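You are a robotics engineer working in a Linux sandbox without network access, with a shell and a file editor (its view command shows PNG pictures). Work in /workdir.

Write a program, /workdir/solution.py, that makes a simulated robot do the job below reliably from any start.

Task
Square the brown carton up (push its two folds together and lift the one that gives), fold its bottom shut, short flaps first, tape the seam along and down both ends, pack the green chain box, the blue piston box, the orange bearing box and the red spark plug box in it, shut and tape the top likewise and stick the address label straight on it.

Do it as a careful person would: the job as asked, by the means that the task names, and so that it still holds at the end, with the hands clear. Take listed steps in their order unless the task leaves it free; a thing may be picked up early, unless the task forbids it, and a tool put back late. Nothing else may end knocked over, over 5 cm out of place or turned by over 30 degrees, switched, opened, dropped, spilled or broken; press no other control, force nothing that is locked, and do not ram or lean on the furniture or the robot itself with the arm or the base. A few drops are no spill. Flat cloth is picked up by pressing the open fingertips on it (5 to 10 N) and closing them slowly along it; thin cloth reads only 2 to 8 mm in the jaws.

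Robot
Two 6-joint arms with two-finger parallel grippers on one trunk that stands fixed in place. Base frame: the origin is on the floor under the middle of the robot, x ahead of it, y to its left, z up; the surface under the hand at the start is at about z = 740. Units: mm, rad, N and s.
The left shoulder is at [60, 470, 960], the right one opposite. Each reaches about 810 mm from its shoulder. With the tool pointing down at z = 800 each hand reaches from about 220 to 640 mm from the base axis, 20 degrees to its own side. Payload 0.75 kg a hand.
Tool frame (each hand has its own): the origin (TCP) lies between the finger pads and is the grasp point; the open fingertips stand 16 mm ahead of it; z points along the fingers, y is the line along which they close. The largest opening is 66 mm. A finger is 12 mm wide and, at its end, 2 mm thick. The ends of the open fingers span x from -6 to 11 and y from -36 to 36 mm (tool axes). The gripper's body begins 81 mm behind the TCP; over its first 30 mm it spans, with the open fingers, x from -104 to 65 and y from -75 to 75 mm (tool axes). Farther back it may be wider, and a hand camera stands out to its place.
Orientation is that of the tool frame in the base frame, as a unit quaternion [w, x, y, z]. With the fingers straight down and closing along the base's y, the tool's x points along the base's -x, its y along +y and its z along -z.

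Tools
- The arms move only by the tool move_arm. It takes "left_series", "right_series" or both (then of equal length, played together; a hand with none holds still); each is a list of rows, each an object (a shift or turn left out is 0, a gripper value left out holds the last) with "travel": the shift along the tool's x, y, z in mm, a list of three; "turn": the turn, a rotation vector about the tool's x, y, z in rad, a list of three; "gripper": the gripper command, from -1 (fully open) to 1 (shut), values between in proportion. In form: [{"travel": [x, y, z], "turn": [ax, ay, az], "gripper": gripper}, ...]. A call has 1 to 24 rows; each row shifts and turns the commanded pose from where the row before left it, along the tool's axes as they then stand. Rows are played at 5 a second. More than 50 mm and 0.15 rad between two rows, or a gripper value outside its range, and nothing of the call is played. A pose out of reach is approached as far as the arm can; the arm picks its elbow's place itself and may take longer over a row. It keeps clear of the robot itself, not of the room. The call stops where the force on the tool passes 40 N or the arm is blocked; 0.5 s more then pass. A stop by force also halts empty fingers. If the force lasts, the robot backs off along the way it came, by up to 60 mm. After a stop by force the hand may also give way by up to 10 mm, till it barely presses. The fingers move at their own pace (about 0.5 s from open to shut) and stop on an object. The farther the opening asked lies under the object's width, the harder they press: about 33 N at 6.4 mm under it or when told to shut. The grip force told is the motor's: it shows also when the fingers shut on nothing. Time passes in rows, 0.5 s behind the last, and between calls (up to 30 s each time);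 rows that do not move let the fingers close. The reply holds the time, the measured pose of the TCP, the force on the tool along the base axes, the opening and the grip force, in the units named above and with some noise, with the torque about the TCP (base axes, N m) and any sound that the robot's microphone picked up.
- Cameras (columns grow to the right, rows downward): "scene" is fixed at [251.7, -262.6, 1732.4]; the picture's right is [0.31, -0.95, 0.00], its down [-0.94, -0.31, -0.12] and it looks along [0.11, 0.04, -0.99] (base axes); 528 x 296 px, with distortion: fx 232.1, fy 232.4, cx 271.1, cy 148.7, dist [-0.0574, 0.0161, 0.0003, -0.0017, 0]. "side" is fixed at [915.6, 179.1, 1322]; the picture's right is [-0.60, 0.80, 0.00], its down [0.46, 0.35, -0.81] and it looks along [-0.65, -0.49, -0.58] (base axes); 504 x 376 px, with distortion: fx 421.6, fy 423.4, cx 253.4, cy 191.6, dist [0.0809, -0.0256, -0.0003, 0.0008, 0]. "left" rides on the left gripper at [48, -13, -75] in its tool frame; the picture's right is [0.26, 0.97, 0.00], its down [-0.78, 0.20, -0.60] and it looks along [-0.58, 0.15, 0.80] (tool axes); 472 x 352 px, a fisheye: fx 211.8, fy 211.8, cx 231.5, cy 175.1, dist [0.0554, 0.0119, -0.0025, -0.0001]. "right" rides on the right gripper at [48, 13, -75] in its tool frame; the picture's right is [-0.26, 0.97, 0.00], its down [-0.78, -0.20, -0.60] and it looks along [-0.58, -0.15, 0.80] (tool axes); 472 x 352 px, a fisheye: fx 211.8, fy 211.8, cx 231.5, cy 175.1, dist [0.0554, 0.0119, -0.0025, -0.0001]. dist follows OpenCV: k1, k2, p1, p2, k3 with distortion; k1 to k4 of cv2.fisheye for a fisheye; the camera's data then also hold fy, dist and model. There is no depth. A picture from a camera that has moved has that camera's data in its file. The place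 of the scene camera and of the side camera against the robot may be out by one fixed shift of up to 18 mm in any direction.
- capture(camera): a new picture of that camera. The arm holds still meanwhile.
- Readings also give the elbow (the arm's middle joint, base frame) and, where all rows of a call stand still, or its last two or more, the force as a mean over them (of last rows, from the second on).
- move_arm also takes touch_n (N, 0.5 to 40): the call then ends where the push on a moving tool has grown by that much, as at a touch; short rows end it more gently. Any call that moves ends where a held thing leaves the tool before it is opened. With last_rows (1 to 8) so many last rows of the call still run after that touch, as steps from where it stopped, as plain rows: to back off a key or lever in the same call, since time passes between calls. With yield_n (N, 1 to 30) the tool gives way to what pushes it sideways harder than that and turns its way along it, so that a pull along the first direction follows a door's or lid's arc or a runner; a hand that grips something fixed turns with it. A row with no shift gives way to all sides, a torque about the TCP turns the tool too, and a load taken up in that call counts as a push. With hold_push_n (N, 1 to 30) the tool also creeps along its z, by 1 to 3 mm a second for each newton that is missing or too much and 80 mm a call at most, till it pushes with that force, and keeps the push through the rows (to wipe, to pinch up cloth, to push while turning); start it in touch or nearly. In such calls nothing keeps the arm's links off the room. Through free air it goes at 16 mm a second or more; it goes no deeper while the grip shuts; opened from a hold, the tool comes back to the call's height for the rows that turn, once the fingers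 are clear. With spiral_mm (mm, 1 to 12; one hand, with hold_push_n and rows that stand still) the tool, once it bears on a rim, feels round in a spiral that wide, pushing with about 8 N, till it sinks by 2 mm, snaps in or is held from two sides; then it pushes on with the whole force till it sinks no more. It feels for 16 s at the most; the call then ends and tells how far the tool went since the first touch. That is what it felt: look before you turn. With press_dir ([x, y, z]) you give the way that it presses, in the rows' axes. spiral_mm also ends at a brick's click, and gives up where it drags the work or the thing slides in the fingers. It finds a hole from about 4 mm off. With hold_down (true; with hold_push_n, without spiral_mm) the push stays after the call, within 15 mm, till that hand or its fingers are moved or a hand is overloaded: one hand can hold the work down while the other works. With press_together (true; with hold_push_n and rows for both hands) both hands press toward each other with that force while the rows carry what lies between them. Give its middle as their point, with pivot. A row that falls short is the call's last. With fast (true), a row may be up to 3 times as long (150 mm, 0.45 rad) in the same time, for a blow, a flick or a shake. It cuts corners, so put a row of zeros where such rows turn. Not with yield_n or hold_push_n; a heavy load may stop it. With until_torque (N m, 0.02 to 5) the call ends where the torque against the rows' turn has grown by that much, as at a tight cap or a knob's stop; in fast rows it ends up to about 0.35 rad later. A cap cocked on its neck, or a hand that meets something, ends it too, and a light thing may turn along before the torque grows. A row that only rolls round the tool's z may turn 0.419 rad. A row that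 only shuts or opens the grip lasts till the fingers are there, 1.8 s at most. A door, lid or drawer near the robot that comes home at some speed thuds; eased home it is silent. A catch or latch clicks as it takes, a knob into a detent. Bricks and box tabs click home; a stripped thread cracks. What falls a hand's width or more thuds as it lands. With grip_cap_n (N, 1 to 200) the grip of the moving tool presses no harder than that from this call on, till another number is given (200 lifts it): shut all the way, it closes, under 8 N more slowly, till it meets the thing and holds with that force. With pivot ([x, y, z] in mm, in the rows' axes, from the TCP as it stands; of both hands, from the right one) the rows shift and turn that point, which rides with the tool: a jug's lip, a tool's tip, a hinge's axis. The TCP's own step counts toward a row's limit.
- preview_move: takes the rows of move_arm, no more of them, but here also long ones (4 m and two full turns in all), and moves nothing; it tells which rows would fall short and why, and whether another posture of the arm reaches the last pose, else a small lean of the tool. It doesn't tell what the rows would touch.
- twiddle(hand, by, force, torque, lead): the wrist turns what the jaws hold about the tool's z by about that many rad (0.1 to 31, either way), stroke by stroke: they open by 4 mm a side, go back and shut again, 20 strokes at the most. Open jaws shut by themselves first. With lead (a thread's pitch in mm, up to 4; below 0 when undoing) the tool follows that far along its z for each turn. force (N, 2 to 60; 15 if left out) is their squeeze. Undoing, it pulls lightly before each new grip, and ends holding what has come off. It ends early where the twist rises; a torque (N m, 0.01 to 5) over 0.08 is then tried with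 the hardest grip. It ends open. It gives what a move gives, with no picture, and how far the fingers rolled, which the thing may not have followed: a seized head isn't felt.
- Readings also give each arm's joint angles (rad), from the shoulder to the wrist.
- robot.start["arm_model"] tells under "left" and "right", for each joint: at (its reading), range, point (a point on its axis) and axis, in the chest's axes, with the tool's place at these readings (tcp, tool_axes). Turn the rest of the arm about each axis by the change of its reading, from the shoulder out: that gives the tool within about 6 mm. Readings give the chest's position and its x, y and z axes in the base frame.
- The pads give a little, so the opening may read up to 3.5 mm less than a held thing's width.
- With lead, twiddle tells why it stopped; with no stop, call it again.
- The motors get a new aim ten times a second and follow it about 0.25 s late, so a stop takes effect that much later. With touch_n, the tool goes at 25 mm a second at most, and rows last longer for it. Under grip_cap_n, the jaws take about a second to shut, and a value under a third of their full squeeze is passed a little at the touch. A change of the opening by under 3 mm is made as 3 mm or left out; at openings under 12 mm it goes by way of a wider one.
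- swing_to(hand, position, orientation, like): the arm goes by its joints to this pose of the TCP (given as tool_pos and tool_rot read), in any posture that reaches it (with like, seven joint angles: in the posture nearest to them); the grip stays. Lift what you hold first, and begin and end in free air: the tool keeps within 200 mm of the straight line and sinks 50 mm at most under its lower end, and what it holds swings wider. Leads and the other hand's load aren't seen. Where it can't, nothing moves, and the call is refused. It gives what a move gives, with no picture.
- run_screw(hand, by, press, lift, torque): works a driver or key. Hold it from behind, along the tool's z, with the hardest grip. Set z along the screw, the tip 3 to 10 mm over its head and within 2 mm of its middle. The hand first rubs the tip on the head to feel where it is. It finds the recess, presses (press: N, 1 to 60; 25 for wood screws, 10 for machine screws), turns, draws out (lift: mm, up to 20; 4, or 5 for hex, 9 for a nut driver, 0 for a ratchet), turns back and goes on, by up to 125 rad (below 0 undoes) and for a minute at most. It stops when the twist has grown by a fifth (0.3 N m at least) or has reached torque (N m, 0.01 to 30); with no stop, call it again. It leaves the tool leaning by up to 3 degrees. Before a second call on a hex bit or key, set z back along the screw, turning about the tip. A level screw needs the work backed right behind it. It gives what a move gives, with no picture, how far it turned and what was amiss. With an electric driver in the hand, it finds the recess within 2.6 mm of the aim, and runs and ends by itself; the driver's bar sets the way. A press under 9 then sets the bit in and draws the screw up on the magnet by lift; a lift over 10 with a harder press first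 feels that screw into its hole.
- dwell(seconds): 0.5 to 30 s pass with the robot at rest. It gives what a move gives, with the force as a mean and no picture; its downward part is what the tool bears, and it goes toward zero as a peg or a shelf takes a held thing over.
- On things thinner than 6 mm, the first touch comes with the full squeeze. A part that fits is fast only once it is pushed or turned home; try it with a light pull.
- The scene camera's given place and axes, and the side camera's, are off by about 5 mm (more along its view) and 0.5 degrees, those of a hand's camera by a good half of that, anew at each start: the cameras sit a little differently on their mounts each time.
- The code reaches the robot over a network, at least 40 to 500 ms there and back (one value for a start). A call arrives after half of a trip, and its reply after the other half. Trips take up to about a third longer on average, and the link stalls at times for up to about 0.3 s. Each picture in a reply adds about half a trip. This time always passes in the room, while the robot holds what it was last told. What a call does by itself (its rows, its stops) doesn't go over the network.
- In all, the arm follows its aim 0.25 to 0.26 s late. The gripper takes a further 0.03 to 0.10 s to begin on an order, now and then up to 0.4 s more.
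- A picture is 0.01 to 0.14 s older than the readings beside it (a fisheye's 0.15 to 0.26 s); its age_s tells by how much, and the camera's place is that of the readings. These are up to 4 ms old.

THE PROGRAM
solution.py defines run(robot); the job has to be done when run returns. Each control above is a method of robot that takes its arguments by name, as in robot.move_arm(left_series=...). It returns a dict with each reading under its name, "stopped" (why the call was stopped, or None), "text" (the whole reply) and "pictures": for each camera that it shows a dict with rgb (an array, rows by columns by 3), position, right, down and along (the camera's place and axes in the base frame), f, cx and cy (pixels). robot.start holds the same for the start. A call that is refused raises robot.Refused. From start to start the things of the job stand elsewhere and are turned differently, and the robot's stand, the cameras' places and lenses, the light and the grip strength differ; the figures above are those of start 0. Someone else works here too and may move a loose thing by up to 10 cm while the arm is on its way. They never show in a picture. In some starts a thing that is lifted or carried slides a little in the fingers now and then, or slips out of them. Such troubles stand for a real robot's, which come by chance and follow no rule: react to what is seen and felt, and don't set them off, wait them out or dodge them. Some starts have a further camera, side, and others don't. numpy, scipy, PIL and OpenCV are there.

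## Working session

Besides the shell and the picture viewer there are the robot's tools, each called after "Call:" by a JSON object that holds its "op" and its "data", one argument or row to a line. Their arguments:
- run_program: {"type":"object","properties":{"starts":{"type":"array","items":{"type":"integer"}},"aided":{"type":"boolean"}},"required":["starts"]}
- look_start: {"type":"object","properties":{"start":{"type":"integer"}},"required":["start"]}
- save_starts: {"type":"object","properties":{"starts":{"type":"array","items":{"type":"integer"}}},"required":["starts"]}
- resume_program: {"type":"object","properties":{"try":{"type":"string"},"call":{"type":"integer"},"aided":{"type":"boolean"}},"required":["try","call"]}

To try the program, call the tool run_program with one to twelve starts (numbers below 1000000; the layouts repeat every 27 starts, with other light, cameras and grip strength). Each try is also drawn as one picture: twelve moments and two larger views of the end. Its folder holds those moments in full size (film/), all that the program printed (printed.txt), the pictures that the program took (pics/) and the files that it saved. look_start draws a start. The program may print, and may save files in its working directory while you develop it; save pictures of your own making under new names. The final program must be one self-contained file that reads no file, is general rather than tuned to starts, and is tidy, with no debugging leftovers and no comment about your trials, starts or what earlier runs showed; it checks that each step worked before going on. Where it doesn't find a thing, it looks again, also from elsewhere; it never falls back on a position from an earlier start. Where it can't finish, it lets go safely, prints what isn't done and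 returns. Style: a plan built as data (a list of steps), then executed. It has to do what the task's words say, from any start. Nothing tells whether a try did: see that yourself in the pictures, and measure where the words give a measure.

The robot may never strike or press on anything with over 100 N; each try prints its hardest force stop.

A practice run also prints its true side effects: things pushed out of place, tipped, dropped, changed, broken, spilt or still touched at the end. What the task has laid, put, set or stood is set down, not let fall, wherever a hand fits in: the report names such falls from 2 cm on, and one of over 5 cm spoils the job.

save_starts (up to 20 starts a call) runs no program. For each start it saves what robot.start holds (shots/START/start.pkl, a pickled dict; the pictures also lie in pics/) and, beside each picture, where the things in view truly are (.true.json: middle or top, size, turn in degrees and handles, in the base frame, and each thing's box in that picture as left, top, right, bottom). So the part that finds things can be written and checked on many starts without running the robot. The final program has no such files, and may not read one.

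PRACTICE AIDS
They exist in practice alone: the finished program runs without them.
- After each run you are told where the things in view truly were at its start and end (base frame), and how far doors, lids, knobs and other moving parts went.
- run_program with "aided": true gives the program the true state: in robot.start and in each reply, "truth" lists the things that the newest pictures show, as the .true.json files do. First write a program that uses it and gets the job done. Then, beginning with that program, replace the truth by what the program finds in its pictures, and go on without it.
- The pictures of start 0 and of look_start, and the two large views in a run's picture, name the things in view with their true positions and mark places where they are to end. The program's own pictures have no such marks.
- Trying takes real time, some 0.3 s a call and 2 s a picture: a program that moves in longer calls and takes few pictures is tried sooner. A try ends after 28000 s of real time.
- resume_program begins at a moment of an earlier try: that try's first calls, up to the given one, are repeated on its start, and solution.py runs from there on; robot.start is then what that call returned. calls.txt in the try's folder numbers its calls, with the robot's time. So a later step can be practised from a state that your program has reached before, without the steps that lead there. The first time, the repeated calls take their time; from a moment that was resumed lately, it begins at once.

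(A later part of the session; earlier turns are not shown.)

Call:
{"op": "run_program", "data": {
  "starts": [135,137,138,140,143,144,146,147,148,149,150,151],
  "aided": true
}}

```text
start 135: the program ran to its end; ended at 1253 s after 564 calls; force stops 2, the hardest at 40 N; side effects: none; picture: runs/091_start135/film.png
truly, at the start (base frame, mm): brown carton middle [280.0, -274.0, 742.0], turned -72.0 degrees; green chain box middle [245.0, -29.0, 751.0], turned -61.0 degrees; brown carton inside top [237.0, -288.0, 813.0], turned -72.0 degrees; blue piston box middle [466.0, -80.0, 761.0], turned 96.0 degrees; orange bearing box middle [401.0, -2.0, 750.0], turned -92.0 degrees; red spark plug box middle [345.0, 84.0, 752.0], turned 143.0 degrees; address label middle [507.0, 70.0, 815.0], turned -85.0 degrees; brown carton back wall middle [323.0, -407.0, 751.0], turned to 178.0 degrees (shut 90.0, open 0.0); brown carton back bottom flap middle [240.0, -434.0, 751.0], turned to 0.0 degrees (shut 90.0, open 0.0); brown carton back top flap middle [405.0, -381.0, 751.0], turned to 0.0 degrees (shut 90.0, open 0.0); brown carton left wall middle [270.0, -246.0, 748.0], turned to 2.0 degrees (shut 90.0, open 0.0); brown carton front bottom flap middle [197.0, -301.0, 742.0], turned to 0.0 degrees (shut 90.0, open 0.0); brown carton left bottom flap middle [192.0, -271.0, 748.0], turned to 0.0 degrees (shut 90.0, open 0.0); brown carton right top flap middle [410.0, -411.0, 744.0], turned to -0.0 degrees (shut 90.0, open 0.0); brown carton front top flap middle [362.0, -248.0, 742.0], turned to 0.0 degrees (shut 90.0, open 0.0); brown carton left top flap middle [349.0, -220.0, 748.0], turned to 0.0 degrees (shut 90.0, open 0.0)
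truly, at the end (base frame, mm): brown carton middle [356.0, -173.0, 792.0], turned 151.0 degrees; green chain box middle [386.0, -112.0, 798.0], turned -120.0 degrees; brown carton inside top [391.0, -110.0, 748.0], turned 151.0 degrees; blue piston box middle [399.0, -115.0, 767.0], turned 151.0 degrees; orange bearing box middle [352.0, -89.0, 757.0], turned 151.0 degrees; red spark plug box middle [388.0, -111.0, 821.0], turned 61.0 degrees; address label middle [396.0, -111.0, 845.0], turned -119.0 degrees; brown carton front top flap middle [373.0, -141.0, 843.0], turned to 90.2 degrees (shut 90.0, open 0.0); white linen tray middle [335.0, 360.0, 760.0], turned -90.0 degrees; brown carton left top flap middle [446.0, -142.0, 839.0], turned to 90.0 degrees (shut 90.0, open 0.0); brown carton right top flap middle [332.0, -76.0, 839.0], turned to 90.0 degrees (shut 90.0, open 0.0); brown carton back top flap middle [405.0, -76.0, 843.0], turned to 90.3 degrees (shut 90.0, open 0.0); brown carton left wall middle [478.0, -158.0, 792.0], turned to 88.2 degrees (shut 90.0, open 0.0); brown carton front bottom flap middle [373.0, -141.0, 742.0], turned to 90.0 degrees (shut 90.0, open 0.0); brown carton right wall middle [300.0, -59.0, 792.0], turned to 88.2 degrees (shut 90.0, open 0.0); brown carton left bottom flap middle [446.0, -142.0, 745.0], turned to 89.7 degrees (shut 90.0, open 0.0)
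truly, parts that move: brown carton back wall turns from 90 (shut) to 0 (open) degrees: 178 at the start, 45 to 178 on the way, 91.8 at the end; brown carton back bottom flap turns from 90 (shut) to 0 (open) degrees: 0 at the start, -87.7 to 90.3 on the way, 90 at the end; brown carton back top flap turns from 90 (shut) to 0 (open) degrees: 0 at the start, -78 to 90.3 on the way, 90.3 at the end; brown carton left wall turns from 90 (shut) to 0 (open) degrees: 2 at the start, 2 to 135 on the way, 88.2 at the end; brown carton front bottom flap turns from 90 (shut) to 0 (open) degrees: 0 at the start, -78.4 to 90.4 on the way, 90 at the end; brown carton left bottom flap turns from 90 (shut) to 0 (open) degrees: 0 at the start, -1.1 to 151.5 on the way, 89.7 at the end; brown carton right top flap turns from 90 (shut) to 0 (open) degrees: -0 at the start, -0.2 to 154.9 on the way, 90 at the end; brown carton front top flap turns from 90 (shut) to 0 (open) degrees: 0 at the start, -78.9 to 90.4 on the way, 90.2 at the end

start 137: the program ran to its end; ended at 1162 s after 570 calls; force stops 0; side effects: none; picture: runs/091_start137/film.png
truly, at the start (base frame, mm): brown carton middle [409.0, -61.0, 742.0], turned -75.0 degrees; green chain box middle [248.0, 106.0, 751.0], turned -104.0 degrees; brown carton inside top [366.0, -72.0, 813.0], turned -75.0 degrees; blue piston box middle [352.0, 106.0, 761.0], turned 114.0 degrees; orange bearing box middle [366.0, 209.0, 750.0], turned 121.0 degrees; red spark plug box middle [285.0, 255.0, 752.0], turned -58.0 degrees; address label middle [481.0, 238.0, 815.0], turned -98.0 degrees; brown carton left bottom flap middle [322.0, -53.0, 748.0], turned to 0.0 degrees (shut 90.0, open 0.0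); brown carton front bottom flap middle [326.0, -83.0, 742.0], turned to 0.0 degrees (shut 90.0, open 0.0); brown carton left wall middle [402.0, -32.0, 748.0], turned to 2.0 degrees (shut 90.0, open 0.0); brown carton back bottom flap middle [361.0, -218.0, 751.0], turned to 0.0 degrees (shut 90.0, open 0.0); brown carton back wall middle [445.0, -196.0, 751.0], turned to 178.0 degrees (shut 90.0, open 0.0); label feeder middle [507.0, 234.0, 777.0], turned -98.0 degrees; brown carton left top flap middle [481.0, -11.0, 748.0], turned to 0.0 degrees (shut 90.0, open 0.0); brown carton front top flap middle [493.0, -39.0, 742.0], turned to 0.0 degrees (shut 90.0, open 0.0); brown carton back top flap middle [528.0, -174.0, 751.0], turned to 0.0 degrees (shut 90.0, open 0.0)
truly, at the end (base frame, mm): brown carton middle [356.0, -170.0, 792.0], turned 151.0 degrees; address label middle [391.0, -109.0, 845.0], turned -119.0 degrees; brown carton front top flap middle [373.0, -139.0, 843.0], turned to 90.3 degrees (shut 90.0, open 0.0); red tape gun middle [420.0, -447.0, 769.0], turned 11.0 degrees; brown carton right top flap middle [332.0, -73.0, 839.0], turned to 90.0 degrees (shut 90.0, open 0.0); brown carton back top flap middle [404.0, -74.0, 843.0], turned to 90.3 degrees (shut 90.0, open 0.0); label feeder middle [507.0, 234.0, 777.0], turned -97.0 degrees; white linen tray middle [335.0, 510.0, 760.0], turned -90.0 degrees; brown carton right wall middle [300.0, -56.0, 792.0], turned to 87.9 degrees (shut 90.0, open 0.0); brown carton back wall middle [422.0, -43.0, 792.0], turned to 92.1 degrees (shut 90.0, open 0.0)
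truly, parts that move: brown carton left bottom flap turns from 90 (shut) to 0 (open) degrees: 0 at the start, 0 to 154.2 on the way, 89.7 at the end; brown carton front bottom flap turns from 90 (shut) to 0 (open) degrees: 0 at the start, -78.6 to 90.3 on the way, 90 at the end; brown carton left wall turns from 90 (shut) to 0 (open) degrees: 2 at the start, 2 to 135 on the way, 87.9 at the end; brown carton back bottom flap turns from 90 (shut) to 0 (open) degrees: 0 at the start, -80.4 to 90.3 on the way, 90 at the end; brown carton back wall turns from 90 (shut) to 0 (open) degrees: 178 at the start, 45 to 178 on the way, 92.1 at the end; brown carton left top flap turns from 90 (shut) to 0 (open) degrees: 0 at the start, -1.4 to 160.9 on the way, 90.1 at the end; brown carton front top flap turns from 90 (shut) to 0 (open) degrees: 0 at the start, -78.9 to 90.4 on the way, 90.3 at the end; brown carton back top flap turns from 90 (shut) to 0 (open) degrees: 0 at the start, -77.1 to 90.4 on the way, 90.3 at the end

start 138: the program ran to its end; ended at 1105 s after 476 calls; force stops 0; side effects: none; picture: runs/091_start138/film.png
truly, at the start (base frame, mm): brown carton middle [539.0, -138.0, 742.0], turned -88.0 degrees; green chain box middle [390.0, 91.0, 751.0], turned 84.0 degrees; brown carton inside top [494.0, -140.0, 813.0], turned -88.0 degrees; blue piston box middle [445.0, 259.0, 761.0], turned 11.0 degrees; orange bearing box middle [556.0, 40.0, 750.0], turned -14.0 degrees; red spark plug box middle [515.0, 151.0, 752.0], turned 22.0 degrees; address label middle [633.0, 219.0, 815.0], turned -64.0 degrees; brown carton left bottom flap middle [456.0, -111.0, 748.0], turned to 0.0 degrees (shut 90.0, open 0.0); brown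 carton front bottom flap middle [453.0, -141.0, 742.0], turned to 0.0 degrees (shut 90.0, open 0.0); brown carton back bottom flap middle [457.0, -281.0, 751.0], turned to 0.0 degrees (shut 90.0, open 0.0); brown carton left wall middle [538.0, -108.0, 748.0], turned to 2.0 degrees (shut 90.0, open 0.0); label feeder middle [657.0, 230.0, 777.0], turned -64.0 degrees; brown carton back wall middle [543.0, -278.0, 751.0], turned to 178.0 degrees (shut 90.0, open 0.0); white linen tray middle [435.0, 510.0, 760.0], turned -90.0 degrees; brown carton left top flap middle [620.0, -106.0, 748.0], turned to 0.0 degrees (shut 90.0, open 0.0); brown carton front top flap middle [625.0, -136.0, 742.0], turned to 0.0 degrees (shut 90.0, open 0.0)
truly, at the end (base frame, mm): brown carton middle [354.0, -172.0, 792.0], turned 151.0 degrees; green chain box middle [386.0, -109.0, 798.0], turned 59.0 degrees; brown carton inside top [389.0, -110.0, 748.0], turned 151.0 degrees; blue piston box middle [399.0, -114.0, 767.0], turned -120.0 degrees; red spark plug box middle [385.0, -109.0, 821.0], turned -120.0 degrees; address label middle [386.0, -111.0, 845.0], turned -119.0 degrees; brown carton front top flap middle [371.0, -141.0, 843.0], turned to 90.3 degrees (shut 90.0, open 0.0); brown carton left top flap middle [443.0, -142.0, 838.0], turned to 91.4 degrees (shut 90.0, open 0.0); brown carton right top flap middle [329.0, -75.0, 839.0], turned to 90.1 degrees (shut 90.0, open 0.0); brown carton back top flap middle [400.0, -75.0, 843.0], turned to 90.3 degrees (shut 90.0, open 0.0); brown carton left wall middle [475.0, -157.0, 792.0], turned to 87.2 degrees (shut 90.0, open 0.0); brown carton front bottom flap middle [371.0, -141.0, 742.0], turned to 90.0 degrees (shut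 90.0, open 0.0); white linen tray middle [435.0, 510.0, 760.0], turned -90.0 degrees; brown carton right wall middle [297.0, -59.0, 792.0], turned to 87.2 degrees (shut 90.0, open 0.0); red tape gun middle [505.0, -483.0, 769.0], turned 24.0 degrees; brown carton left bottom flap middle [443.0, -142.0, 745.0], turned to 89.7 degrees (shut 90.0, open 0.0)
truly, parts that move: brown carton left bottom flap turns from 90 (shut) to 0 (open) degrees: 0 at the start, -0.2 to 153.9 on the way, 89.7 at the end; brown carton front bottom flap turns from 90 (shut) to 0 (open) degrees: 0 at the start, -80 to 90.4 on the way, 90 at the end; brown carton back bottom flap turns from 90 (shut) to 0 (open) degrees: 0 at the start, -81.1 to 90.4 on the way, 90 at the end; brown carton left wall turns from 90 (shut) to 0 (open) degrees: 2 at the start, 2 to 135 on the way, 87.2 at the end; brown carton back wall turns from 90 (shut) to 0 (open) degrees: 178 at the start, 45 to 178 on the way, 92.8 at the end; brown carton left top flap turns from 90 (shut) to 0 (open) degrees: 0 at the start, -1.4 to 161.1 on the way, 91.4 at the end; brown carton front top flap turns from 90 (shut) to 0 (open) degrees: 0 at the start, -76.6 to 90.4 on the way, 90.3 at the end; brown carton back top flap turns from 90 (shut) to 0 (open) degrees: 0 at the start, -83.7 to 90.4 on the way, 90.3 at the end

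start 140: the program ran to its end; ended at 1070 s after 491 calls; force stops 0; side effects: none; picture: runs/091_start140/film.png
truly, at the start (base frame, mm): brown carton middle [363.0, -151.0, 742.0], turned -62.0 degrees; green chain box middle [531.0, -23.0, 751.0], turned -50.0 degrees; brown carton inside top [324.0, -172.0, 813.0], turned -62.0 degrees; blue piston box middle [347.0, 45.0, 761.0], turned -44.0 degrees; orange bearing box middle [417.0, 179.0, 750.0], turned -52.0 degrees; red spark plug box middle [260.0, 146.0, 752.0], turned -18.0 degrees; address label middle [515.0, 170.0, 815.0], turned -102.0 degrees; brown carton left wall middle [349.0, -125.0, 748.0], turned to 2.0 degrees (shut 90.0, open 0.0); brown carton left bottom flap middle [276.0, -164.0, 748.0], turned to 0.0 degrees (shut 90.0, open 0.0); label feeder middle [541.0, 165.0, 777.0], turned -102.0 degrees; brown carton front bottom flap middle [287.0, -192.0, 742.0], turned to 0.0 degrees (shut 90.0, open 0.0); brown carton left top flap middle [421.0, -86.0, 748.0], turned to 0.0 degrees (shut 90.0, open 0.0); brown carton front top flap middle [439.0, -111.0, 742.0], turned to 0.0 degrees (shut 90.0, open 0.0); brown carton back wall middle [429.0, -275.0, 751.0], turned to 178.0 degrees (shut 90.0, open 0.0); brown carton back bottom flap middle [353.0, -315.0, 751.0], turned to 0.0 degrees (shut 90.0, open 0.0); brown carton back top flap middle [505.0, -234.0, 751.0], turned to 0.0 degrees (shut 90.0, open 0.0)
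truly, at the end (base frame, mm): brown carton middle [360.0, -168.0, 792.0], turned 150.0 degrees; green chain box middle [390.0, -107.0, 798.0], turned -122.0 degrees; brown carton inside top [396.0, -106.0, 748.0], turned 150.0 degrees; blue piston box middle [403.0, -112.0, 767.0], turned 148.0 degrees; orange bearing box middle [355.0, -77.0, 757.0], turned -120.0 degrees; red spark plug box middle [390.0, -103.0, 821.0], turned 59.0 degrees; address label middle [395.0, -104.0, 845.0], turned -121.0 degrees; brown carton front top flap middle [378.0, -137.0, 843.0], turned to 90.3 degrees (shut 90.0, open 0.0); white linen tray middle [335.0, 410.0, 760.0], turned -90.0 degrees; brown carton left top flap middle [450.0, -139.0, 839.0], turned to 90.3 degrees (shut 90.0, open 0.0); brown carton right top flap middle [337.0, -70.0, 839.0], turned to 90.0 degrees (shut 90.0, open 0.0); brown carton back top flap middle [410.0, -72.0, 843.0], turned to 90.3 degrees (shut 90.0, open 0.0); brown carton left wall middle [482.0, -156.0, 792.0], turned to 87.6 degrees (shut 90.0, open 0.0); brown carton front bottom flap middle [378.0, -137.0, 742.0], turned to 90.0 degrees (shut 90.0, open 0.0); brown carton right wall middle [306.0, -53.0, 792.0], turned to 87.6 degrees (shut 90.0, open 0.0); brown carton left bottom flap middle [450.0, -139.0, 745.0], turned to 89.7 degrees (shut 90.0, open 0.0)
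truly, parts that move: brown carton left wall turns from 90 (shut) to 0 (open) degrees: 2 at the start, 2 to 135 on the way, 87.6 at the end; brown carton left bottom flap turns from 90 (shut) to 0 (open) degrees: 0 at the start, -1.5 to 153.9 on the way, 89.7 at the end; brown carton front bottom flap turns from 90 (shut) to 0 (open) degrees: 0 at the start, -80.5 to 90.4 on the way, 90 at the end; brown carton left top flap turns from 90 (shut) to 0 (open) degrees: 0 at the start, -1.4 to 160.1 on the way, 90.3 at the end; brown carton front top flap turns from 90 (shut) to 0 (open) degrees: 0 at the start, -82.5 to 90.4 on the way, 90.3 at the end; brown carton back wall turns from 90 (shut) to 0 (open) degrees: 178 at the start, 45 to 178 on the way, 92.4 at the end; brown carton back bottom flap turns from 90 (shut) to 0 (open) degrees: 0 at the start, -93.5 to 90.4 on the way, 90 at the end; brown carton back top flap turns from 90 (shut) to 0 (open) degrees: 0 at the start, -84.5 to 90.4 on the way, 90.3 at the end

start 143: the program ran to its end; ended at 1141 s after 537 calls; force stops 0; side effects: none; picture: runs/091_start143/film.png
truly, at the start (base frame, mm): brown carton middle [455.0, -80.0, 742.0], turned -90.0 degrees; green chain box middle [367.0, 149.0, 751.0], turned 87.0 degrees; brown carton inside top [410.0, -80.0, 813.0], turned -90.0 degrees; blue piston box middle [483.0, 237.0, 761.0], turned 4.0 degrees; orange bearing box middle [543.0, 110.0, 750.0], turned 151.0 degrees; red spark plug box middle [355.0, 273.0, 752.0], turned 38.0 degrees; address label middle [600.0, 220.0, 815.0], turned -90.0 degrees; brown carton left bottom flap middle [373.0, -50.0, 748.0], turned to 0.0 degrees (shut 90.0, open 0.0); brown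 carton front bottom flap middle [369.0, -80.0, 742.0], turned to 0.0 degrees (shut 90.0, open 0.0); brown carton left wall middle [455.0, -50.0, 748.0], turned to 2.0 degrees (shut 90.0, open 0.0); brown carton back bottom flap middle [369.0, -220.0, 751.0], turned to 0.0 degrees (shut 90.0, open 0.0); brown carton back wall middle [455.0, -220.0, 751.0], turned to 178.0 degrees (shut 90.0, open 0.0); brown carton left top flap middle [537.0, -50.0, 748.0], turned to 0.0 degrees (shut 90.0, open 0.0); brown carton front top flap middle [541.0, -80.0, 742.0], turned to 0.0 degrees (shut 90.0, open 0.0); brown carton back top flap middle [541.0, -220.0, 751.0], turned to 0.0 degrees (shut 90.0, open 0.0); label feeder middle [626.0, 220.0, 777.0], turned -90.0 degrees
truly, at the end (base frame, mm): brown carton middle [387.0, -159.0, 792.0], turned 157.0 degrees; address label middle [418.0, -98.0, 845.0], turned -113.0 degrees; brown carton front top flap middle [400.0, -126.0, 843.0], turned to 90.3 degrees (shut 90.0, open 0.0); brown carton left top flap middle [472.0, -119.0, 839.0], turned to 90.5 degrees (shut 90.0, open 0.0); brown carton right top flap middle [351.0, -65.0, 839.0], turned to 90.0 degrees (shut 90.0, open 0.0); brown carton back top flap middle [423.0, -57.0, 843.0], turned to 90.3 degrees (shut 90.0, open 0.0); red tape gun middle [480.0, -461.0, 769.0], turned 10.0 degrees; brown carton left wall middle [506.0, -131.0, 792.0], turned to 87.7 degrees (shut 90.0, open 0.0); white linen tray middle [435.0, 510.0, 760.0], turned -90.0 degrees; brown carton right wall middle [318.0, -52.0, 792.0], turned to 87.7 degrees (shut 90.0, open 0.0); brown carton back wall middle [437.0, -24.0, 792.0], turned to 92.3 degrees (shut 90.0, open 0.0); label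 feeder middle [626.0, 220.0, 777.0], turned -90.0 degrees
truly, parts that move: brown carton left bottom flap turns from 90 (shut) to 0 (open) degrees: 0 at the start, -0.7 to 153.9 on the way, 89.7 at the end; brown carton front bottom flap turns from 90 (shut) to 0 (open) degrees: 0 at the start, -79.5 to 90.3 on the way, 90 at the end; brown carton left wall turns from 90 (shut) to 0 (open) degrees: 2 at the start, 2 to 135 on the way, 87.7 at the end; brown carton back bottom flap turns from 90 (shut) to 0 (open) degrees: 0 at the start, -81.3 to 90.4 on the way, 90 at the end; brown carton back wall turns from 90 (shut) to 0 (open) degrees: 178 at the start, 45 to 178 on the way, 92.3 at the end; brown carton left top flap turns from 90 (shut) to 0 (open) degrees: 0 at the start, -1.4 to 160.7 on the way, 90.5 at the end; brown carton front top flap turns from 90 (shut) to 0 (open) degrees: 0 at the start, -80.6 to 90.4 on the way, 90.3 at the end; brown carton back top flap turns from 90 (shut) to 0 (open) degrees: 0 at the start, -78.5 to 90.4 on the way, 90.3 at the end

start 144: the program ran to its end; ended at 1332 s after 584 calls; force stops 1, the hardest at 40 N; side effects: none; picture: runs/091_start144/film.png
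truly, at the start (base frame, mm): brown carton middle [315.0, -97.0, 742.0], turned -75.0 degrees; green chain box middle [273.0, 279.0, 751.0], turned -160.0 degrees; brown carton inside top [272.0, -108.0, 813.0], turned -75.0 degrees; blue piston box middle [323.0, 126.0, 761.0], turned -42.0 degrees; orange bearing box middle [402.0, 276.0, 750.0], turned 36.0 degrees; red spark plug box middle [497.0, 21.0, 752.0], turned 75.0 degrees; address label middle [506.0, 246.0, 815.0], turned -106.0 degrees; brown carton left wall middle [307.0, -67.0, 748.0], turned to 2.0 degrees (shut 90.0, open 0.0); brown carton back wall middle [351.0, -232.0, 751.0], turned to 178.0 degrees (shut 90.0, open 0.0); brown carton left bottom flap middle [227.0, -89.0, 748.0], turned to 0.0 degrees (shut 90.0, open 0.0); brown carton left top flap middle [386.0, -46.0, 748.0], turned to 0.0 degrees (shut 90.0, open 0.0); brown carton front bottom flap middle [231.0, -119.0, 742.0], turned to 0.0 degrees (shut 90.0, open 0.0); brown carton front top flap middle [398.0, -74.0, 742.0], turned to 0.0 degrees (shut 90.0, open 0.0); brown carton back bottom flap middle [268.0, -254.0, 751.0], turned to 0.0 degrees (shut 90.0, open 0.0); brown carton back top flap middle [435.0, -209.0, 751.0], turned to 0.0 degrees (shut 90.0, open 0.0); label feeder middle [531.0, 239.0, 777.0], turned -106.0 degrees
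truly, at the end (base frame, mm): brown carton middle [331.0, -192.0, 792.0], turned 151.0 degrees; green chain box middle [364.0, -130.0, 797.0], turned -117.0 degrees; blue piston box middle [380.0, -135.0, 767.0], turned 153.0 degrees; orange bearing box middle [325.0, -106.0, 757.0], turned -29.0 degrees; red spark plug box middle [361.0, -129.0, 820.0], turned -117.0 degrees; address label middle [367.0, -128.0, 845.0], turned -120.0 degrees; brown carton front top flap middle [349.0, -161.0, 843.0], turned to 90.4 degrees (shut 90.0, open 0.0); brown carton left top flap middle [421.0, -162.0, 836.0], turned to 94.8 degrees (shut 90.0, open 0.0); brown carton right top flap middle [307.0, -94.0, 839.0], turned to 90.8 degrees (shut 90.0, open 0.0); brown carton back top flap middle [378.0, -95.0, 843.0], turned to 90.3 degrees (shut 90.0, open 0.0); brown carton left wall middle [452.0, -178.0, 792.0], turned to 87.2 degrees (shut 90.0, open 0.0); red tape gun middle [426.0, -449.0, 769.0], turned 11.0 degrees; white linen tray middle [335.0, 510.0, 760.0], turned -90.0 degrees; brown carton right wall middle [275.0, -78.0, 792.0], turned to 87.2 degrees (shut 90.0, open 0.0); label feeder middle [531.0, 239.0, 777.0], turned -106.0 degrees; brown carton back wall middle [396.0, -64.0, 792.0], turned to 92.8 degrees (shut 90.0, open 0.0)
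truly, parts that move: brown carton left wall turns from 90 (shut) to 0 (open) degrees: 2 at the start, 2 to 135 on the way, 87.2 at the end; brown carton back wall turns from 90 (shut) to 0 (open) degrees: 178 at the start, 45 to 178 on the way, 92.8 at the end; brown carton left bottom flap turns from 90 (shut) to 0 (open) degrees: 0 at the start, -0.5 to 153.5 on the way, 89.7 at the end; brown carton left top flap turns from 90 (shut) to 0 (open) degrees: 0 at the start, -1.4 to 160.1 on the way, 94.8 at the end; brown carton front bottom flap turns from 90 (shut) to 0 (open) degrees: 0 at the start, -78.9 to 90.4 on the way, 90 at the end; brown carton front top flap turns from 90 (shut) to 0 (open) degrees: 0 at the start, -78 to 90.5 on the way, 90.4 at the end; brown carton back bottom flap turns from 90 (shut) to 0 (open) degrees: 0 at the start, -76 to 90.4 on the way, 90 at the end; brown carton back top flap turns from 90 (shut) to 0 (open) degrees: 0 at the start, -80 to 90.4 on the way, 90.3 at the end

start 146: the program ran to its end; ended at 1030 s after 513 calls; force stops 0; side effects: none; picture: runs/091_start146/film.png
truly, at the start (base frame, mm): brown carton middle [491.0, -98.0, 742.0], turned -101.0 degrees; green chain box middle [350.0, 39.0, 751.0], turned 82.0 degrees; brown carton inside top [447.0, -90.0, 813.0], turned -101.0 degrees; blue piston box middle [454.0, 126.0, 761.0], turned 172.0 degrees; orange bearing box middle [538.0, 65.0, 750.0], turned -113.0 degrees; red spark plug box middle [370.0, 215.0, 752.0], turned 50.0 degrees; address label middle [611.0, 227.0, 815.0], turned -88.0 degrees; brown carton back bottom flap middle [380.0, -219.0, 751.0], turned to 0.0 degrees (shut 90.0, open 0.0); brown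 carton front bottom flap middle [406.0, -82.0, 742.0], turned to 0.0 degrees (shut 90.0, open 0.0); brown carton left bottom flap middle [416.0, -53.0, 748.0], turned to 0.0 degrees (shut 90.0, open 0.0); brown carton back wall middle [465.0, -235.0, 751.0], turned to 178.0 degrees (shut 90.0, open 0.0); brown carton left wall middle [497.0, -68.0, 748.0], turned to 2.0 degrees (shut 90.0, open 0.0); brown carton back top flap middle [549.0, -252.0, 751.0], turned to 0.0 degrees (shut 90.0, open 0.0); brown carton front top flap middle [576.0, -114.0, 742.0], turned to 0.0 degrees (shut 90.0, open 0.0); brown carton left top flap middle [578.0, -84.0, 748.0], turned to 0.0 degrees (shut 90.0, open 0.0); label feeder middle [637.0, 228.0, 777.0], turned -88.0 degrees
truly, at the end (base frame, mm): brown carton middle [360.0, -168.0, 792.0], turned 152.0 degrees; green chain box middle [391.0, -104.0, 798.0], turned 61.0 degrees; brown carton inside top [394.0, -105.0, 748.0], turned 152.0 degrees; blue piston box middle [402.0, -108.0, 767.0], turned -28.0 degrees; orange bearing box middle [352.0, -83.0, 757.0], turned 152.0 degrees; red spark plug box middle [389.0, -102.0, 821.0], turned 62.0 degrees; address label middle [396.0, -102.0, 845.0], turned -116.0 degrees; brown carton front top flap middle [377.0, -137.0, 843.0], turned to 90.3 degrees (shut 90.0, open 0.0); brown carton left top flap middle [450.0, -136.0, 839.0], turned to 90.0 degrees (shut 90.0, open 0.0); brown carton right top flap middle [334.0, -72.0, 839.0], turned to 90.0 degrees (shut 90.0, open 0.0); brown carton back top flap middle [407.0, -71.0, 843.0], turned to 90.3 degrees (shut 90.0, open 0.0); white linen tray middle [435.0, 460.0, 760.0], turned -90.0 degrees; brown carton left wall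 middle [482.0, -152.0, 792.0], turned to 87.7 degrees (shut 90.0, open 0.0); brown carton front bottom flap middle [377.0, -137.0, 742.0], turned to 90.0 degrees (shut 90.0, open 0.0); brown carton right wall middle [302.0, -56.0, 792.0], turned to 87.7 degrees (shut 90.0, open 0.0); brown carton left bottom flap middle [450.0, -136.0, 745.0], turned to 89.7 degrees (shut 90.0, open 0.0)
truly, parts that move: brown carton back bottom flap turns from 90 (shut) to 0 (open) degrees: 0 at the start, -77.6 to 90.3 on the way, 90 at the end; brown carton front bottom flap turns from 90 (shut) to 0 (open) degrees: 0 at the start, -78.2 to 90.3 on the way, 90 at the end; brown carton left bottom flap turns from 90 (shut) to 0 (open) degrees: 0 at the start, -0.8 to 154.4 on the way, 89.7 at the end; brown carton back wall turns from 90 (shut) to 0 (open) degrees: 178 at the start, 45 to 178 on the way, 92.3 at the end; brown carton left wall turns from 90 (shut) to 0 (open) degrees: 2 at the start, 2 to 135 on the way, 87.7 at the end; brown carton back top flap turns from 90 (shut) to 0 (open) degrees: 0 at the start, -80.1 to 90.4 on the way, 90.3 at the end; brown carton front top flap turns from 90 (shut) to 0 (open) degrees: 0 at the start, -79.6 to 90.4 on the way, 90.3 at the end; brown carton left top flap turns from 90 (shut) to 0 (open) degrees: 0 at the start, -1.4 to 161.3 on the way, 90 at the end

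start 147: the program ran to its end; ended at 1192 s after 546 calls; force stops 0; side effects: none; picture: runs/091_start147/film.png
truly, at the start (base frame, mm): green chain box middle [323.0, 81.0, 751.0], turned 140.0 degrees; brown carton inside top [401.0, -141.0, 813.0], turned -110.0 degrees; blue piston box middle [467.0, 42.0, 761.0], turned 113.0 degrees; orange bearing box middle [603.0, 45.0, 750.0], turned 59.0 degrees; red spark plug box middle [365.0, 210.0, 752.0], turned 167.0 degrees; address label middle [572.0, 181.0, 815.0], turned -95.0 degrees; brown carton left bottom flap middle [376.0, -100.0, 748.0], turned to 0.0 degrees (shut 90.0, open 0.0); brown carton front bottom flap middle [362.0, -127.0, 742.0], turned to 0.0 degrees (shut 90.0, open 0.0); brown carton back bottom flap middle [315.0, -259.0, 751.0], turned to 0.0 degrees (shut 90.0, open 0.0); brown carton left wall middle [453.0, -128.0, 748.0], turned to 2.0 degrees (shut 90.0, open 0.0); brown carton back wall middle [396.0, -288.0, 751.0], turned to 178.0 degrees (shut 90.0, open 0.0); brown carton left top flap middle [531.0, -156.0, 748.0], turned to 0.0 degrees (shut 90.0, open 0.0); brown carton front top flap middle [524.0, -185.0, 742.0], turned to 0.0 degrees (shut 90.0, open 0.0); label feeder middle [598.0, 179.0, 777.0], turned -95.0 degrees; brown carton back top flap middle [477.0, -317.0, 751.0], turned to 0.0 degrees (shut 90.0, open 0.0); white linen tray middle [385.0, 460.0, 760.0], turned -90.0 degrees
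truly, at the end (base frame, mm): brown carton middle [354.0, -172.0, 792.0], turned 151.0 degrees; address label middle [538.0, 186.0, 813.0], turned -94.0 degrees; brown carton front top flap middle [371.0, -141.0, 843.0], turned to 90.3 degrees (shut 90.0, open 0.0); brown carton left top flap middle [443.0, -141.0, 839.0], turned to 90.8 degrees (shut 90.0, open 0.0); brown carton right top flap middle [329.0, -75.0, 839.0], turned to 90.0 degrees (shut 90.0, open 0.0); white linen tray middle [385.0, 460.0, 760.0], turned -90.0 degrees; brown carton back top flap middle [401.0, -75.0, 843.0], turned to 90.3 degrees (shut 90.0, open 0.0); red tape gun middle [465.0, -517.0, 769.0], turned 3.0 degrees; brown carton right wall middle [297.0, -59.0, 792.0], turned to 87.6 degrees (shut 90.0, open 0.0); brown carton back wall middle [418.0, -44.0, 792.0], turned to 92.4 degrees (shut 90.0, open 0.0); label feeder middle [597.0, 179.0, 777.0], turned -95.0 degrees
truly, parts that move: brown carton left bottom flap turns from 90 (shut) to 0 (open) degrees: 0 at the start, -0.1 to 153.5 on the way, 89.7 at the end; brown carton front bottom flap turns from 90 (shut) to 0 (open) degrees: 0 at the start, -77.9 to 90.4 on the way, 90 at the end; brown carton back bottom flap turns from 90 (shut) to 0 (open) degrees: 0 at the start, -77.1 to 90.4 on the way, 90 at the end; brown carton left wall turns from 90 (shut) to 0 (open) degrees: 2 at the start, 2 to 135 on the way, 87.6 at the end; brown carton back wall turns from 90 (shut) to 0 (open) degrees: 178 at the start, 45 to 178 on the way, 92.4 at the end; brown carton left top flap turns from 90 (shut) to 0 (open) degrees: 0 at the start, -1.4 to 160.6 on the way, 90.8 at the end; brown carton front top flap turns from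 90 (shut) to 0 (open) degrees: 0 at the start, -77 to 90.4 on the way, 90.3 at the end; brown carton back top flap turns from 90 (shut) to 0 (open) degrees: 0 at the start, -78.4 to 90.4 on the way, 90.3 at the end

start 148: the program ran to its end; ended at 1122 s after 550 calls; force stops 0; side effects: none; picture: runs/091_start148/film.png
truly, at the start (base frame, mm): brown carton middle [347.0, -207.0, 742.0], turned -85.0 degrees; green chain box middle [271.0, 79.0, 751.0], turned -117.0 degrees; brown carton inside top [303.0, -210.0, 813.0], turned -85.0 degrees; blue piston box middle [479.0, -33.0, 761.0], turned -19.0 degrees; orange bearing box middle [372.0, 72.0, 750.0], turned 60.0 degrees; red spark plug box middle [246.0, -31.0, 752.0], turned -23.0 degrees; address label middle [551.0, 91.0, 815.0], turned -65.0 degrees; brown carton left wall middle [344.0, -177.0, 748.0], turned to 2.0 degrees (shut 90.0, open 0.0); brown carton left bottom flap middle [262.0, -183.0, 748.0], turned to 0.0 degrees (shut 90.0, open 0.0); brown carton back wall middle [359.0, -346.0, 751.0], turned to 178.0 degrees (shut 90.0, open 0.0); brown carton front bottom flap middle [261.0, -214.0, 742.0], turned to 0.0 degrees (shut 90.0, open 0.0); brown carton left top flap middle [427.0, -170.0, 748.0], turned to 0.0 degrees (shut 90.0, open 0.0); brown carton front top flap middle [433.0, -199.0, 742.0], turned to 0.0 degrees (shut 90.0, open 0.0); brown carton back bottom flap middle [273.0, -353.0, 751.0], turned to 0.0 degrees (shut 90.0, open 0.0); brown carton back top flap middle [445.0, -339.0, 751.0], turned to 0.0 degrees (shut 90.0, open 0.0); brown carton right top flap middle [443.0, -369.0, 744.0], turned to -0.0 degrees (shut 90.0, open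 0.0)
truly, at the end (base frame, mm): brown carton middle [355.0, -170.0, 792.0], turned 150.0 degrees; green chain box middle [386.0, -107.0, 798.0], turned -121.0 degrees; brown carton inside top [390.0, -107.0, 748.0], turned 150.0 degrees; blue piston box middle [400.0, -113.0, 767.0], turned 60.0 degrees; orange bearing box middle [351.0, -83.0, 757.0], turned 61.0 degrees; address label middle [389.0, -113.0, 845.0], turned -125.0 degrees; brown carton front top flap middle [372.0, -139.0, 843.0], turned to 90.3 degrees (shut 90.0, open 0.0); white linen tray middle [335.0, 410.0, 760.0], turned -90.0 degrees; brown carton left top flap middle [445.0, -140.0, 839.0], turned to 90.2 degrees (shut 90.0, open 0.0); brown carton right top flap middle [331.0, -72.0, 839.0], turned to 90.0 degrees (shut 90.0, open 0.0); brown carton back top flap middle [404.0, -73.0, 843.0], turned to 90.4 degrees (shut 90.0, open 0.0); brown carton left wall middle [477.0, -156.0, 792.0], turned to 87.8 degrees (shut 90.0, open 0.0); brown carton front bottom flap middle [372.0, -139.0, 742.0], turned to 90.0 degrees (shut 90.0, open 0.0); brown carton right wall middle [300.0, -56.0, 792.0], turned to 87.8 degrees (shut 90.0, open 0.0); brown carton right bottom flap middle [331.0, -72.0, 745.0], turned to 89.7 degrees (shut 90.0, open 0.0); brown carton back wall middle [421.0, -42.0, 792.0], turned to 92.2 degrees (shut 90.0, open 0.0)
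truly, parts that move: brown carton left wall turns from 90 (shut) to 0 (open) degrees: 2 at the start, 2 to 135 on the way, 87.8 at the end; brown carton left bottom flap turns from 90 (shut) to 0 (open) degrees: 0 at the start, -5.1 to 153.4 on the way, 89.7 at the end; brown carton back wall turns from 90 (shut) to 0 (open) degrees: 178 at the start, 45 to 178 on the way, 92.2 at the end; brown carton front bottom flap turns from 90 (shut) to 0 (open) degrees: 0 at the start, -81.1 to 90.4 on the way, 90 at the end; brown carton left top flap turns from 90 (shut) to 0 (open) degrees: 0 at the start, -1.4 to 160.2 on the way, 90.2 at the end; brown carton front top flap turns from 90 (shut) to 0 (open) degrees: 0 at the start, -83.8 to 90.4 on the way, 90.3 at the end; brown carton back bottom flap turns from 90 (shut) to 0 (open) degrees: 0 at the start, -88.6 to 90.4 on the way, 90 at the end; brown carton back top flap turns from 90 (shut) to 0 (open) degrees: 0 at the start, -87.9 to 90.4 on the way, 90.4 at the end

start 149: the program ran to its end; ended at 1198 s after 604 calls; force stops 0; side effects: none; picture: runs/091_start149/film.png
truly, at the start (base frame, mm): brown carton middle [349.0, -76.0, 742.0], turned -77.0 degrees; green chain box middle [253.0, 126.0, 751.0], turned -119.0 degrees; brown carton inside top [305.0, -86.0, 813.0], turned -77.0 degrees; blue piston box middle [385.0, 136.0, 761.0], turned -104.0 degrees; orange bearing box middle [500.0, 59.0, 750.0], turned -179.0 degrees; red spark plug box middle [354.0, 226.0, 752.0], turned 163.0 degrees; address label middle [562.0, 207.0, 815.0], turned -81.0 degrees; brown carton left wall middle [342.0, -47.0, 748.0], turned to 2.0 degrees (shut 90.0, open 0.0); brown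 carton back wall middle [379.0, -212.0, 751.0], turned to 178.0 degrees (shut 90.0, open 0.0); brown carton left bottom flap middle [262.0, -65.0, 748.0], turned to 0.0 degrees (shut 90.0, open 0.0); brown carton front bottom flap middle [264.0, -95.0, 742.0], turned to 0.0 degrees (shut 90.0, open 0.0); brown carton back bottom flap middle [295.0, -231.0, 751.0], turned to 0.0 degrees (shut 90.0, open 0.0); brown carton left top flap middle [423.0, -29.0, 748.0], turned to 0.0 degrees (shut 90.0, open 0.0); brown carton front top flap middle [433.0, -57.0, 742.0], turned to 0.0 degrees (shut 90.0, open 0.0); brown carton back top flap middle [464.0, -194.0, 751.0], turned to 0.0 degrees (shut 90.0, open 0.0); label feeder middle [588.0, 211.0, 777.0], turned -81.0 degrees
truly, at the end (base frame, mm): brown carton middle [375.0, -175.0, 792.0], turned 149.0 degrees; address label middle [411.0, -111.0, 845.0], turned -121.0 degrees; brown carton front top flap middle [394.0, -145.0, 843.0], turned to 90.2 degrees (shut 90.0, open 0.0); brown carton left top flap middle [466.0, -148.0, 839.0], turned to 90.6 degrees (shut 90.0, open 0.0); brown carton right top flap middle [354.0, -77.0, 839.0], turned to 90.0 degrees (shut 90.0, open 0.0); red tape gun middle [429.0, -443.0, 769.0], turned -6.0 degrees; brown carton back top flap middle [426.0, -80.0, 843.0], turned to 90.3 degrees (shut 90.0, open 0.0); white linen tray middle [335.0, 510.0, 760.0], turned -90.0 degrees; brown carton right wall middle [323.0, -60.0, 792.0], turned to 87.8 degrees (shut 90.0, open 0.0); brown carton back wall middle [445.0, -50.0, 792.0], turned to 92.2 degrees (shut 90.0, open 0.0); label feeder middle [587.0, 211.0, 777.0], turned -82.0 degrees
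truly, parts that move: brown carton left wall turns from 90 (shut) to 0 (open) degrees: 2 at the start, 2 to 135 on the way, 87.8 at the end; brown carton back wall turns from 90 (shut) to 0 (open) degrees: 178 at the start, 45 to 178 on the way, 92.2 at the end; brown carton left bottom flap turns from 90 (shut) to 0 (open) degrees: 0 at the start, 0 to 154.6 on the way, 89.7 at the end; brown carton front bottom flap turns from 90 (shut) to 0 (open) degrees: 0 at the start, -77.4 to 90.3 on the way, 90.1 at the end; brown carton back bottom flap turns from 90 (shut) to 0 (open) degrees: 0 at the start, -82.7 to 90.3 on the way, 90 at the end; brown carton left top flap turns from 90 (shut) to 0 (open) degrees: 0 at the start, -1.4 to 160.9 on the way, 90.6 at the end; brown carton front top flap turns from 90 (shut) to 0 (open) degrees: 0 at the start, -80.4 to 90.4 on the way, 90.2 at the end; brown carton back top flap turns from 90 (shut) to 0 (open) degrees: 0 at the start, -79.6 to 90.4 on the way, 90.3 at the end

start 150: the program ran to its end; ended at 277 s after 132 calls; force stops 0; side effects: none; picture: runs/091_start150/film.png
truly, at the start (base frame, mm): brown carton middle [373.0, -144.0, 742.0], turned -78.0 degrees; green chain box middle [323.0, 51.0, 751.0], turned 172.0 degrees; brown carton inside top [329.0, -153.0, 813.0], turned -78.0 degrees; blue piston box middle [452.0, 30.0, 761.0], turned -86.0 degrees; orange bearing box middle [259.0, 130.0, 750.0], turned -138.0 degrees; red spark plug box middle [334.0, 199.0, 752.0], turned 105.0 degrees; address label middle [566.0, 131.0, 815.0], turned -122.0 degrees; brown carton left bottom flap middle [286.0, -132.0, 748.0], turned to 0.0 degrees (shut 90.0, open 0.0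); brown carton front bottom flap middle [288.0, -162.0, 742.0], turned to 0.0 degrees (shut 90.0, open 0.0); brown carton left wall middle [366.0, -115.0, 748.0], turned to 2.0 degrees (shut 90.0, open 0.0); brown carton back bottom flap middle [317.0, -299.0, 751.0], turned to 0.0 degrees (shut 90.0, open 0.0); label feeder middle [588.0, 117.0, 777.0], turned -122.0 degrees; brown carton left top flap middle [447.0, -98.0, 748.0], turned to 0.0 degrees (shut 90.0, open 0.0); brown carton back wall middle [402.0, -281.0, 751.0], turned to 178.0 degrees (shut 90.0, open 0.0); brown carton front top flap middle [457.0, -126.0, 742.0], turned to 0.0 degrees (shut 90.0, open 0.0); brown carton back top flap middle [486.0, -263.0, 751.0], turned to 0.0 degrees (shut 90.0, open 0.0)
truly, at the end (base frame, mm): brown carton middle [352.0, -117.0, 742.0], turned -92.0 degrees; green chain box middle [323.0, 51.0, 751.0], turned 172.0 degrees; brown carton inside top [307.0, -116.0, 813.0], turned -92.0 degrees; blue piston box middle [404.0, 142.0, 761.0], turned -73.0 degrees; orange bearing box middle [259.0, 130.0, 750.0], turned -138.0 degrees; red spark plug box middle [334.0, 199.0, 752.0], turned 105.0 degrees; address label middle [566.0, 131.0, 815.0], turned -122.0 degrees; brown carton back wall middle [348.0, -228.0, 831.0], turned to 142.5 degrees (shut 90.0, open 0.0); brown carton back bottom flap middle [262.0, -226.0, 831.0], turned to 0.0 degrees (shut 90.0, open 0.0); brown carton back top flap middle [434.0, -231.0, 831.0], turned to -0.4 degrees (shut 90.0, open 0.0); brown carton right wall middle [347.0, -274.0, 785.0], turned to 37.5 degrees (shut 90.0, open 0.0); brown carton right bottom flap middle [264.0, -271.0, 785.0], turned to 0.0 degrees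 (shut 90.0, open 0.0); brown carton right top flap middle [429.0, -276.0, 785.0], turned to -0.2 degrees (shut 90.0, open 0.0); white linen tray middle [335.0, 460.0, 760.0], turned -90.0 degrees; red tape gun middle [431.0, -512.0, 769.0], turned -6.0 degrees; brown carton left wall middle [353.0, -72.0, 788.0], turned to 37.5 degrees (shut 90.0, open 0.0)
truly, parts that move: brown carton left bottom flap turns from 90 (shut) to 0 (open) degrees: 0 at the start, 0 to 0 on the way, 0 at the end; brown carton front bottom flap turns from 90 (shut) to 0 (open) degrees: 0 at the start, 0 to 0.2 on the way, 0.2 at the end; brown carton left wall turns from 90 (shut) to 0 (open) degrees: 2 at the start, 2 to 93 on the way, 37.5 at the end; brown carton back bottom flap turns from 90 (shut) to 0 (open) degrees: 0 at the start, 0 to 0 on the way, 0 at the end; brown carton left top flap turns from 90 (shut) to 0 (open) degrees: 0 at the start, 0 to 1 on the way, 1 at the end; brown carton back wall turns from 90 (shut) to 0 (open) degrees: 178 at the start, 87 to 178 on the way, 142.5 at the end; brown carton front top flap turns from 90 (shut) to 0 (open) degrees: 0 at the start, 0 to 0.3 on the way, 0.3 at the end; brown carton back top flap turns from 90 (shut) to 0 (open) degrees: 0 at the start, -0.4 to 0.1 on the way, -0.4 at the end

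start 151: the program ran to its end; ended at 1042 s after 496 calls; force stops 0; side effects: none; picture: runs/091_start151/film.png
truly, at the start (base frame, mm): brown carton middle [318.0, -179.0, 742.0], turned -86.0 degrees; green chain box middle [281.0, 119.0, 751.0], turned -61.0 degrees; brown carton inside top [274.0, -182.0, 813.0], turned -86.0 degrees; blue piston box middle [428.0, 38.0, 761.0], turned 37.0 degrees; orange bearing box middle [525.0, -60.0, 750.0], turned 25.0 degrees; red spark plug box middle [384.0, 124.0, 752.0], turned 167.0 degrees; address label middle [518.0, 182.0, 815.0], turned -89.0 degrees; brown carton front top flap middle [404.0, -173.0, 742.0], turned to 0.0 degrees (shut 90.0, open 0.0); brown carton left top flap middle [398.0, -143.0, 748.0], turned to 0.0 degrees (shut 90.0, open 0.0); brown carton back top flap middle [414.0, -313.0, 751.0], turned to 0.0 degrees (shut 90.0, open 0.0); brown carton left wall middle [316.0, -149.0, 748.0], turned to 2.0 degrees (shut 90.0, open 0.0); brown carton back wall middle [328.0, -319.0, 751.0], turned to 178.0 degrees (shut 90.0, open 0.0); brown carton left bottom flap middle [234.0, -155.0, 748.0], turned to 0.0 degrees (shut 90.0, open 0.0); brown carton front bottom flap middle [232.0, -185.0, 742.0], turned to 0.0 degrees (shut 90.0, open 0.0); brown carton back bottom flap middle [242.0, -325.0, 751.0], turned to 0.0 degrees (shut 90.0, open 0.0); red tape gun middle [411.0, -496.0, 769.0], turned 24.0 degrees
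truly, at the end (base frame, mm): brown carton middle [357.0, -167.0, 792.0], turned 150.0 degrees; green chain box middle [387.0, -103.0, 798.0], turned 61.0 degrees; brown carton inside top [393.0, -104.0, 748.0], turned 150.0 degrees; blue piston box middle [400.0, -110.0, 767.0], turned -120.0 degrees; orange bearing box middle [348.0, -80.0, 757.0], turned -119.0 degrees; red spark plug box middle [386.0, -102.0, 820.0], turned 60.0 degrees; address label middle [392.0, -104.0, 845.0], turned -120.0 degrees; brown carton front top flap middle [375.0, -136.0, 843.0], turned to 90.3 degrees (shut 90.0, open 0.0); brown carton left top flap middle [448.0, -137.0, 839.0], turned to 90.2 degrees (shut 90.0, open 0.0); white linen tray middle [335.0, 460.0, 760.0], turned -90.0 degrees; brown carton right top flap middle [334.0, -69.0, 839.0], turned to 90.0 degrees (shut 90.0, open 0.0); brown carton back top flap middle [406.0, -71.0, 843.0], turned to 90.3 degrees (shut 90.0, open 0.0); red tape gun middle [409.0, -497.0, 769.0], turned 23.0 degrees; brown carton left wall middle [479.0, -153.0, 792.0], turned to 87.9 degrees (shut 90.0, open 0.0); brown carton front bottom flap middle [375.0, -136.0, 742.0], turned to 90.0 degrees (shut 90.0, open 0.0); brown carton right wall middle [302.0, -53.0, 792.0], turned to 87.9 degrees (shut 90.0, open 0.0)
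truly, parts that move: brown carton front top flap turns from 90 (shut) to 0 (open) degrees: 0 at the start, -76.2 to 90.4 on the way, 90.3 at the end; brown carton left top flap turns from 90 (shut) to 0 (open) degrees: 0 at the start, -1.4 to 160.6 on the way, 90.2 at the end; brown carton back top flap turns from 90 (shut) to 0 (open) degrees: 0 at the start, -78.3 to 90.4 on the way, 90.3 at the end; brown carton left wall turns from 90 (shut) to 0 (open) degrees: 2 at the start, 2 to 135 on the way, 87.9 at the end; brown carton back wall turns from 90 (shut) to 0 (open) degrees: 178 at the start, 45 to 178 on the way, 92.1 at the end; brown carton left bottom flap turns from 90 (shut) to 0 (open) degrees: 0 at the start, -0.9 to 153.7 on the way, 89.7 at the end; brown carton front bottom flap turns from 90 (shut) to 0 (open) degrees: 0 at the start, -75.7 to 90.5 on the way, 90 at the end; brown carton back bottom flap turns from 90 (shut) to 0 (open) degrees: 0 at the start, -82.4 to 90.5 on the way, 90 at the end
```

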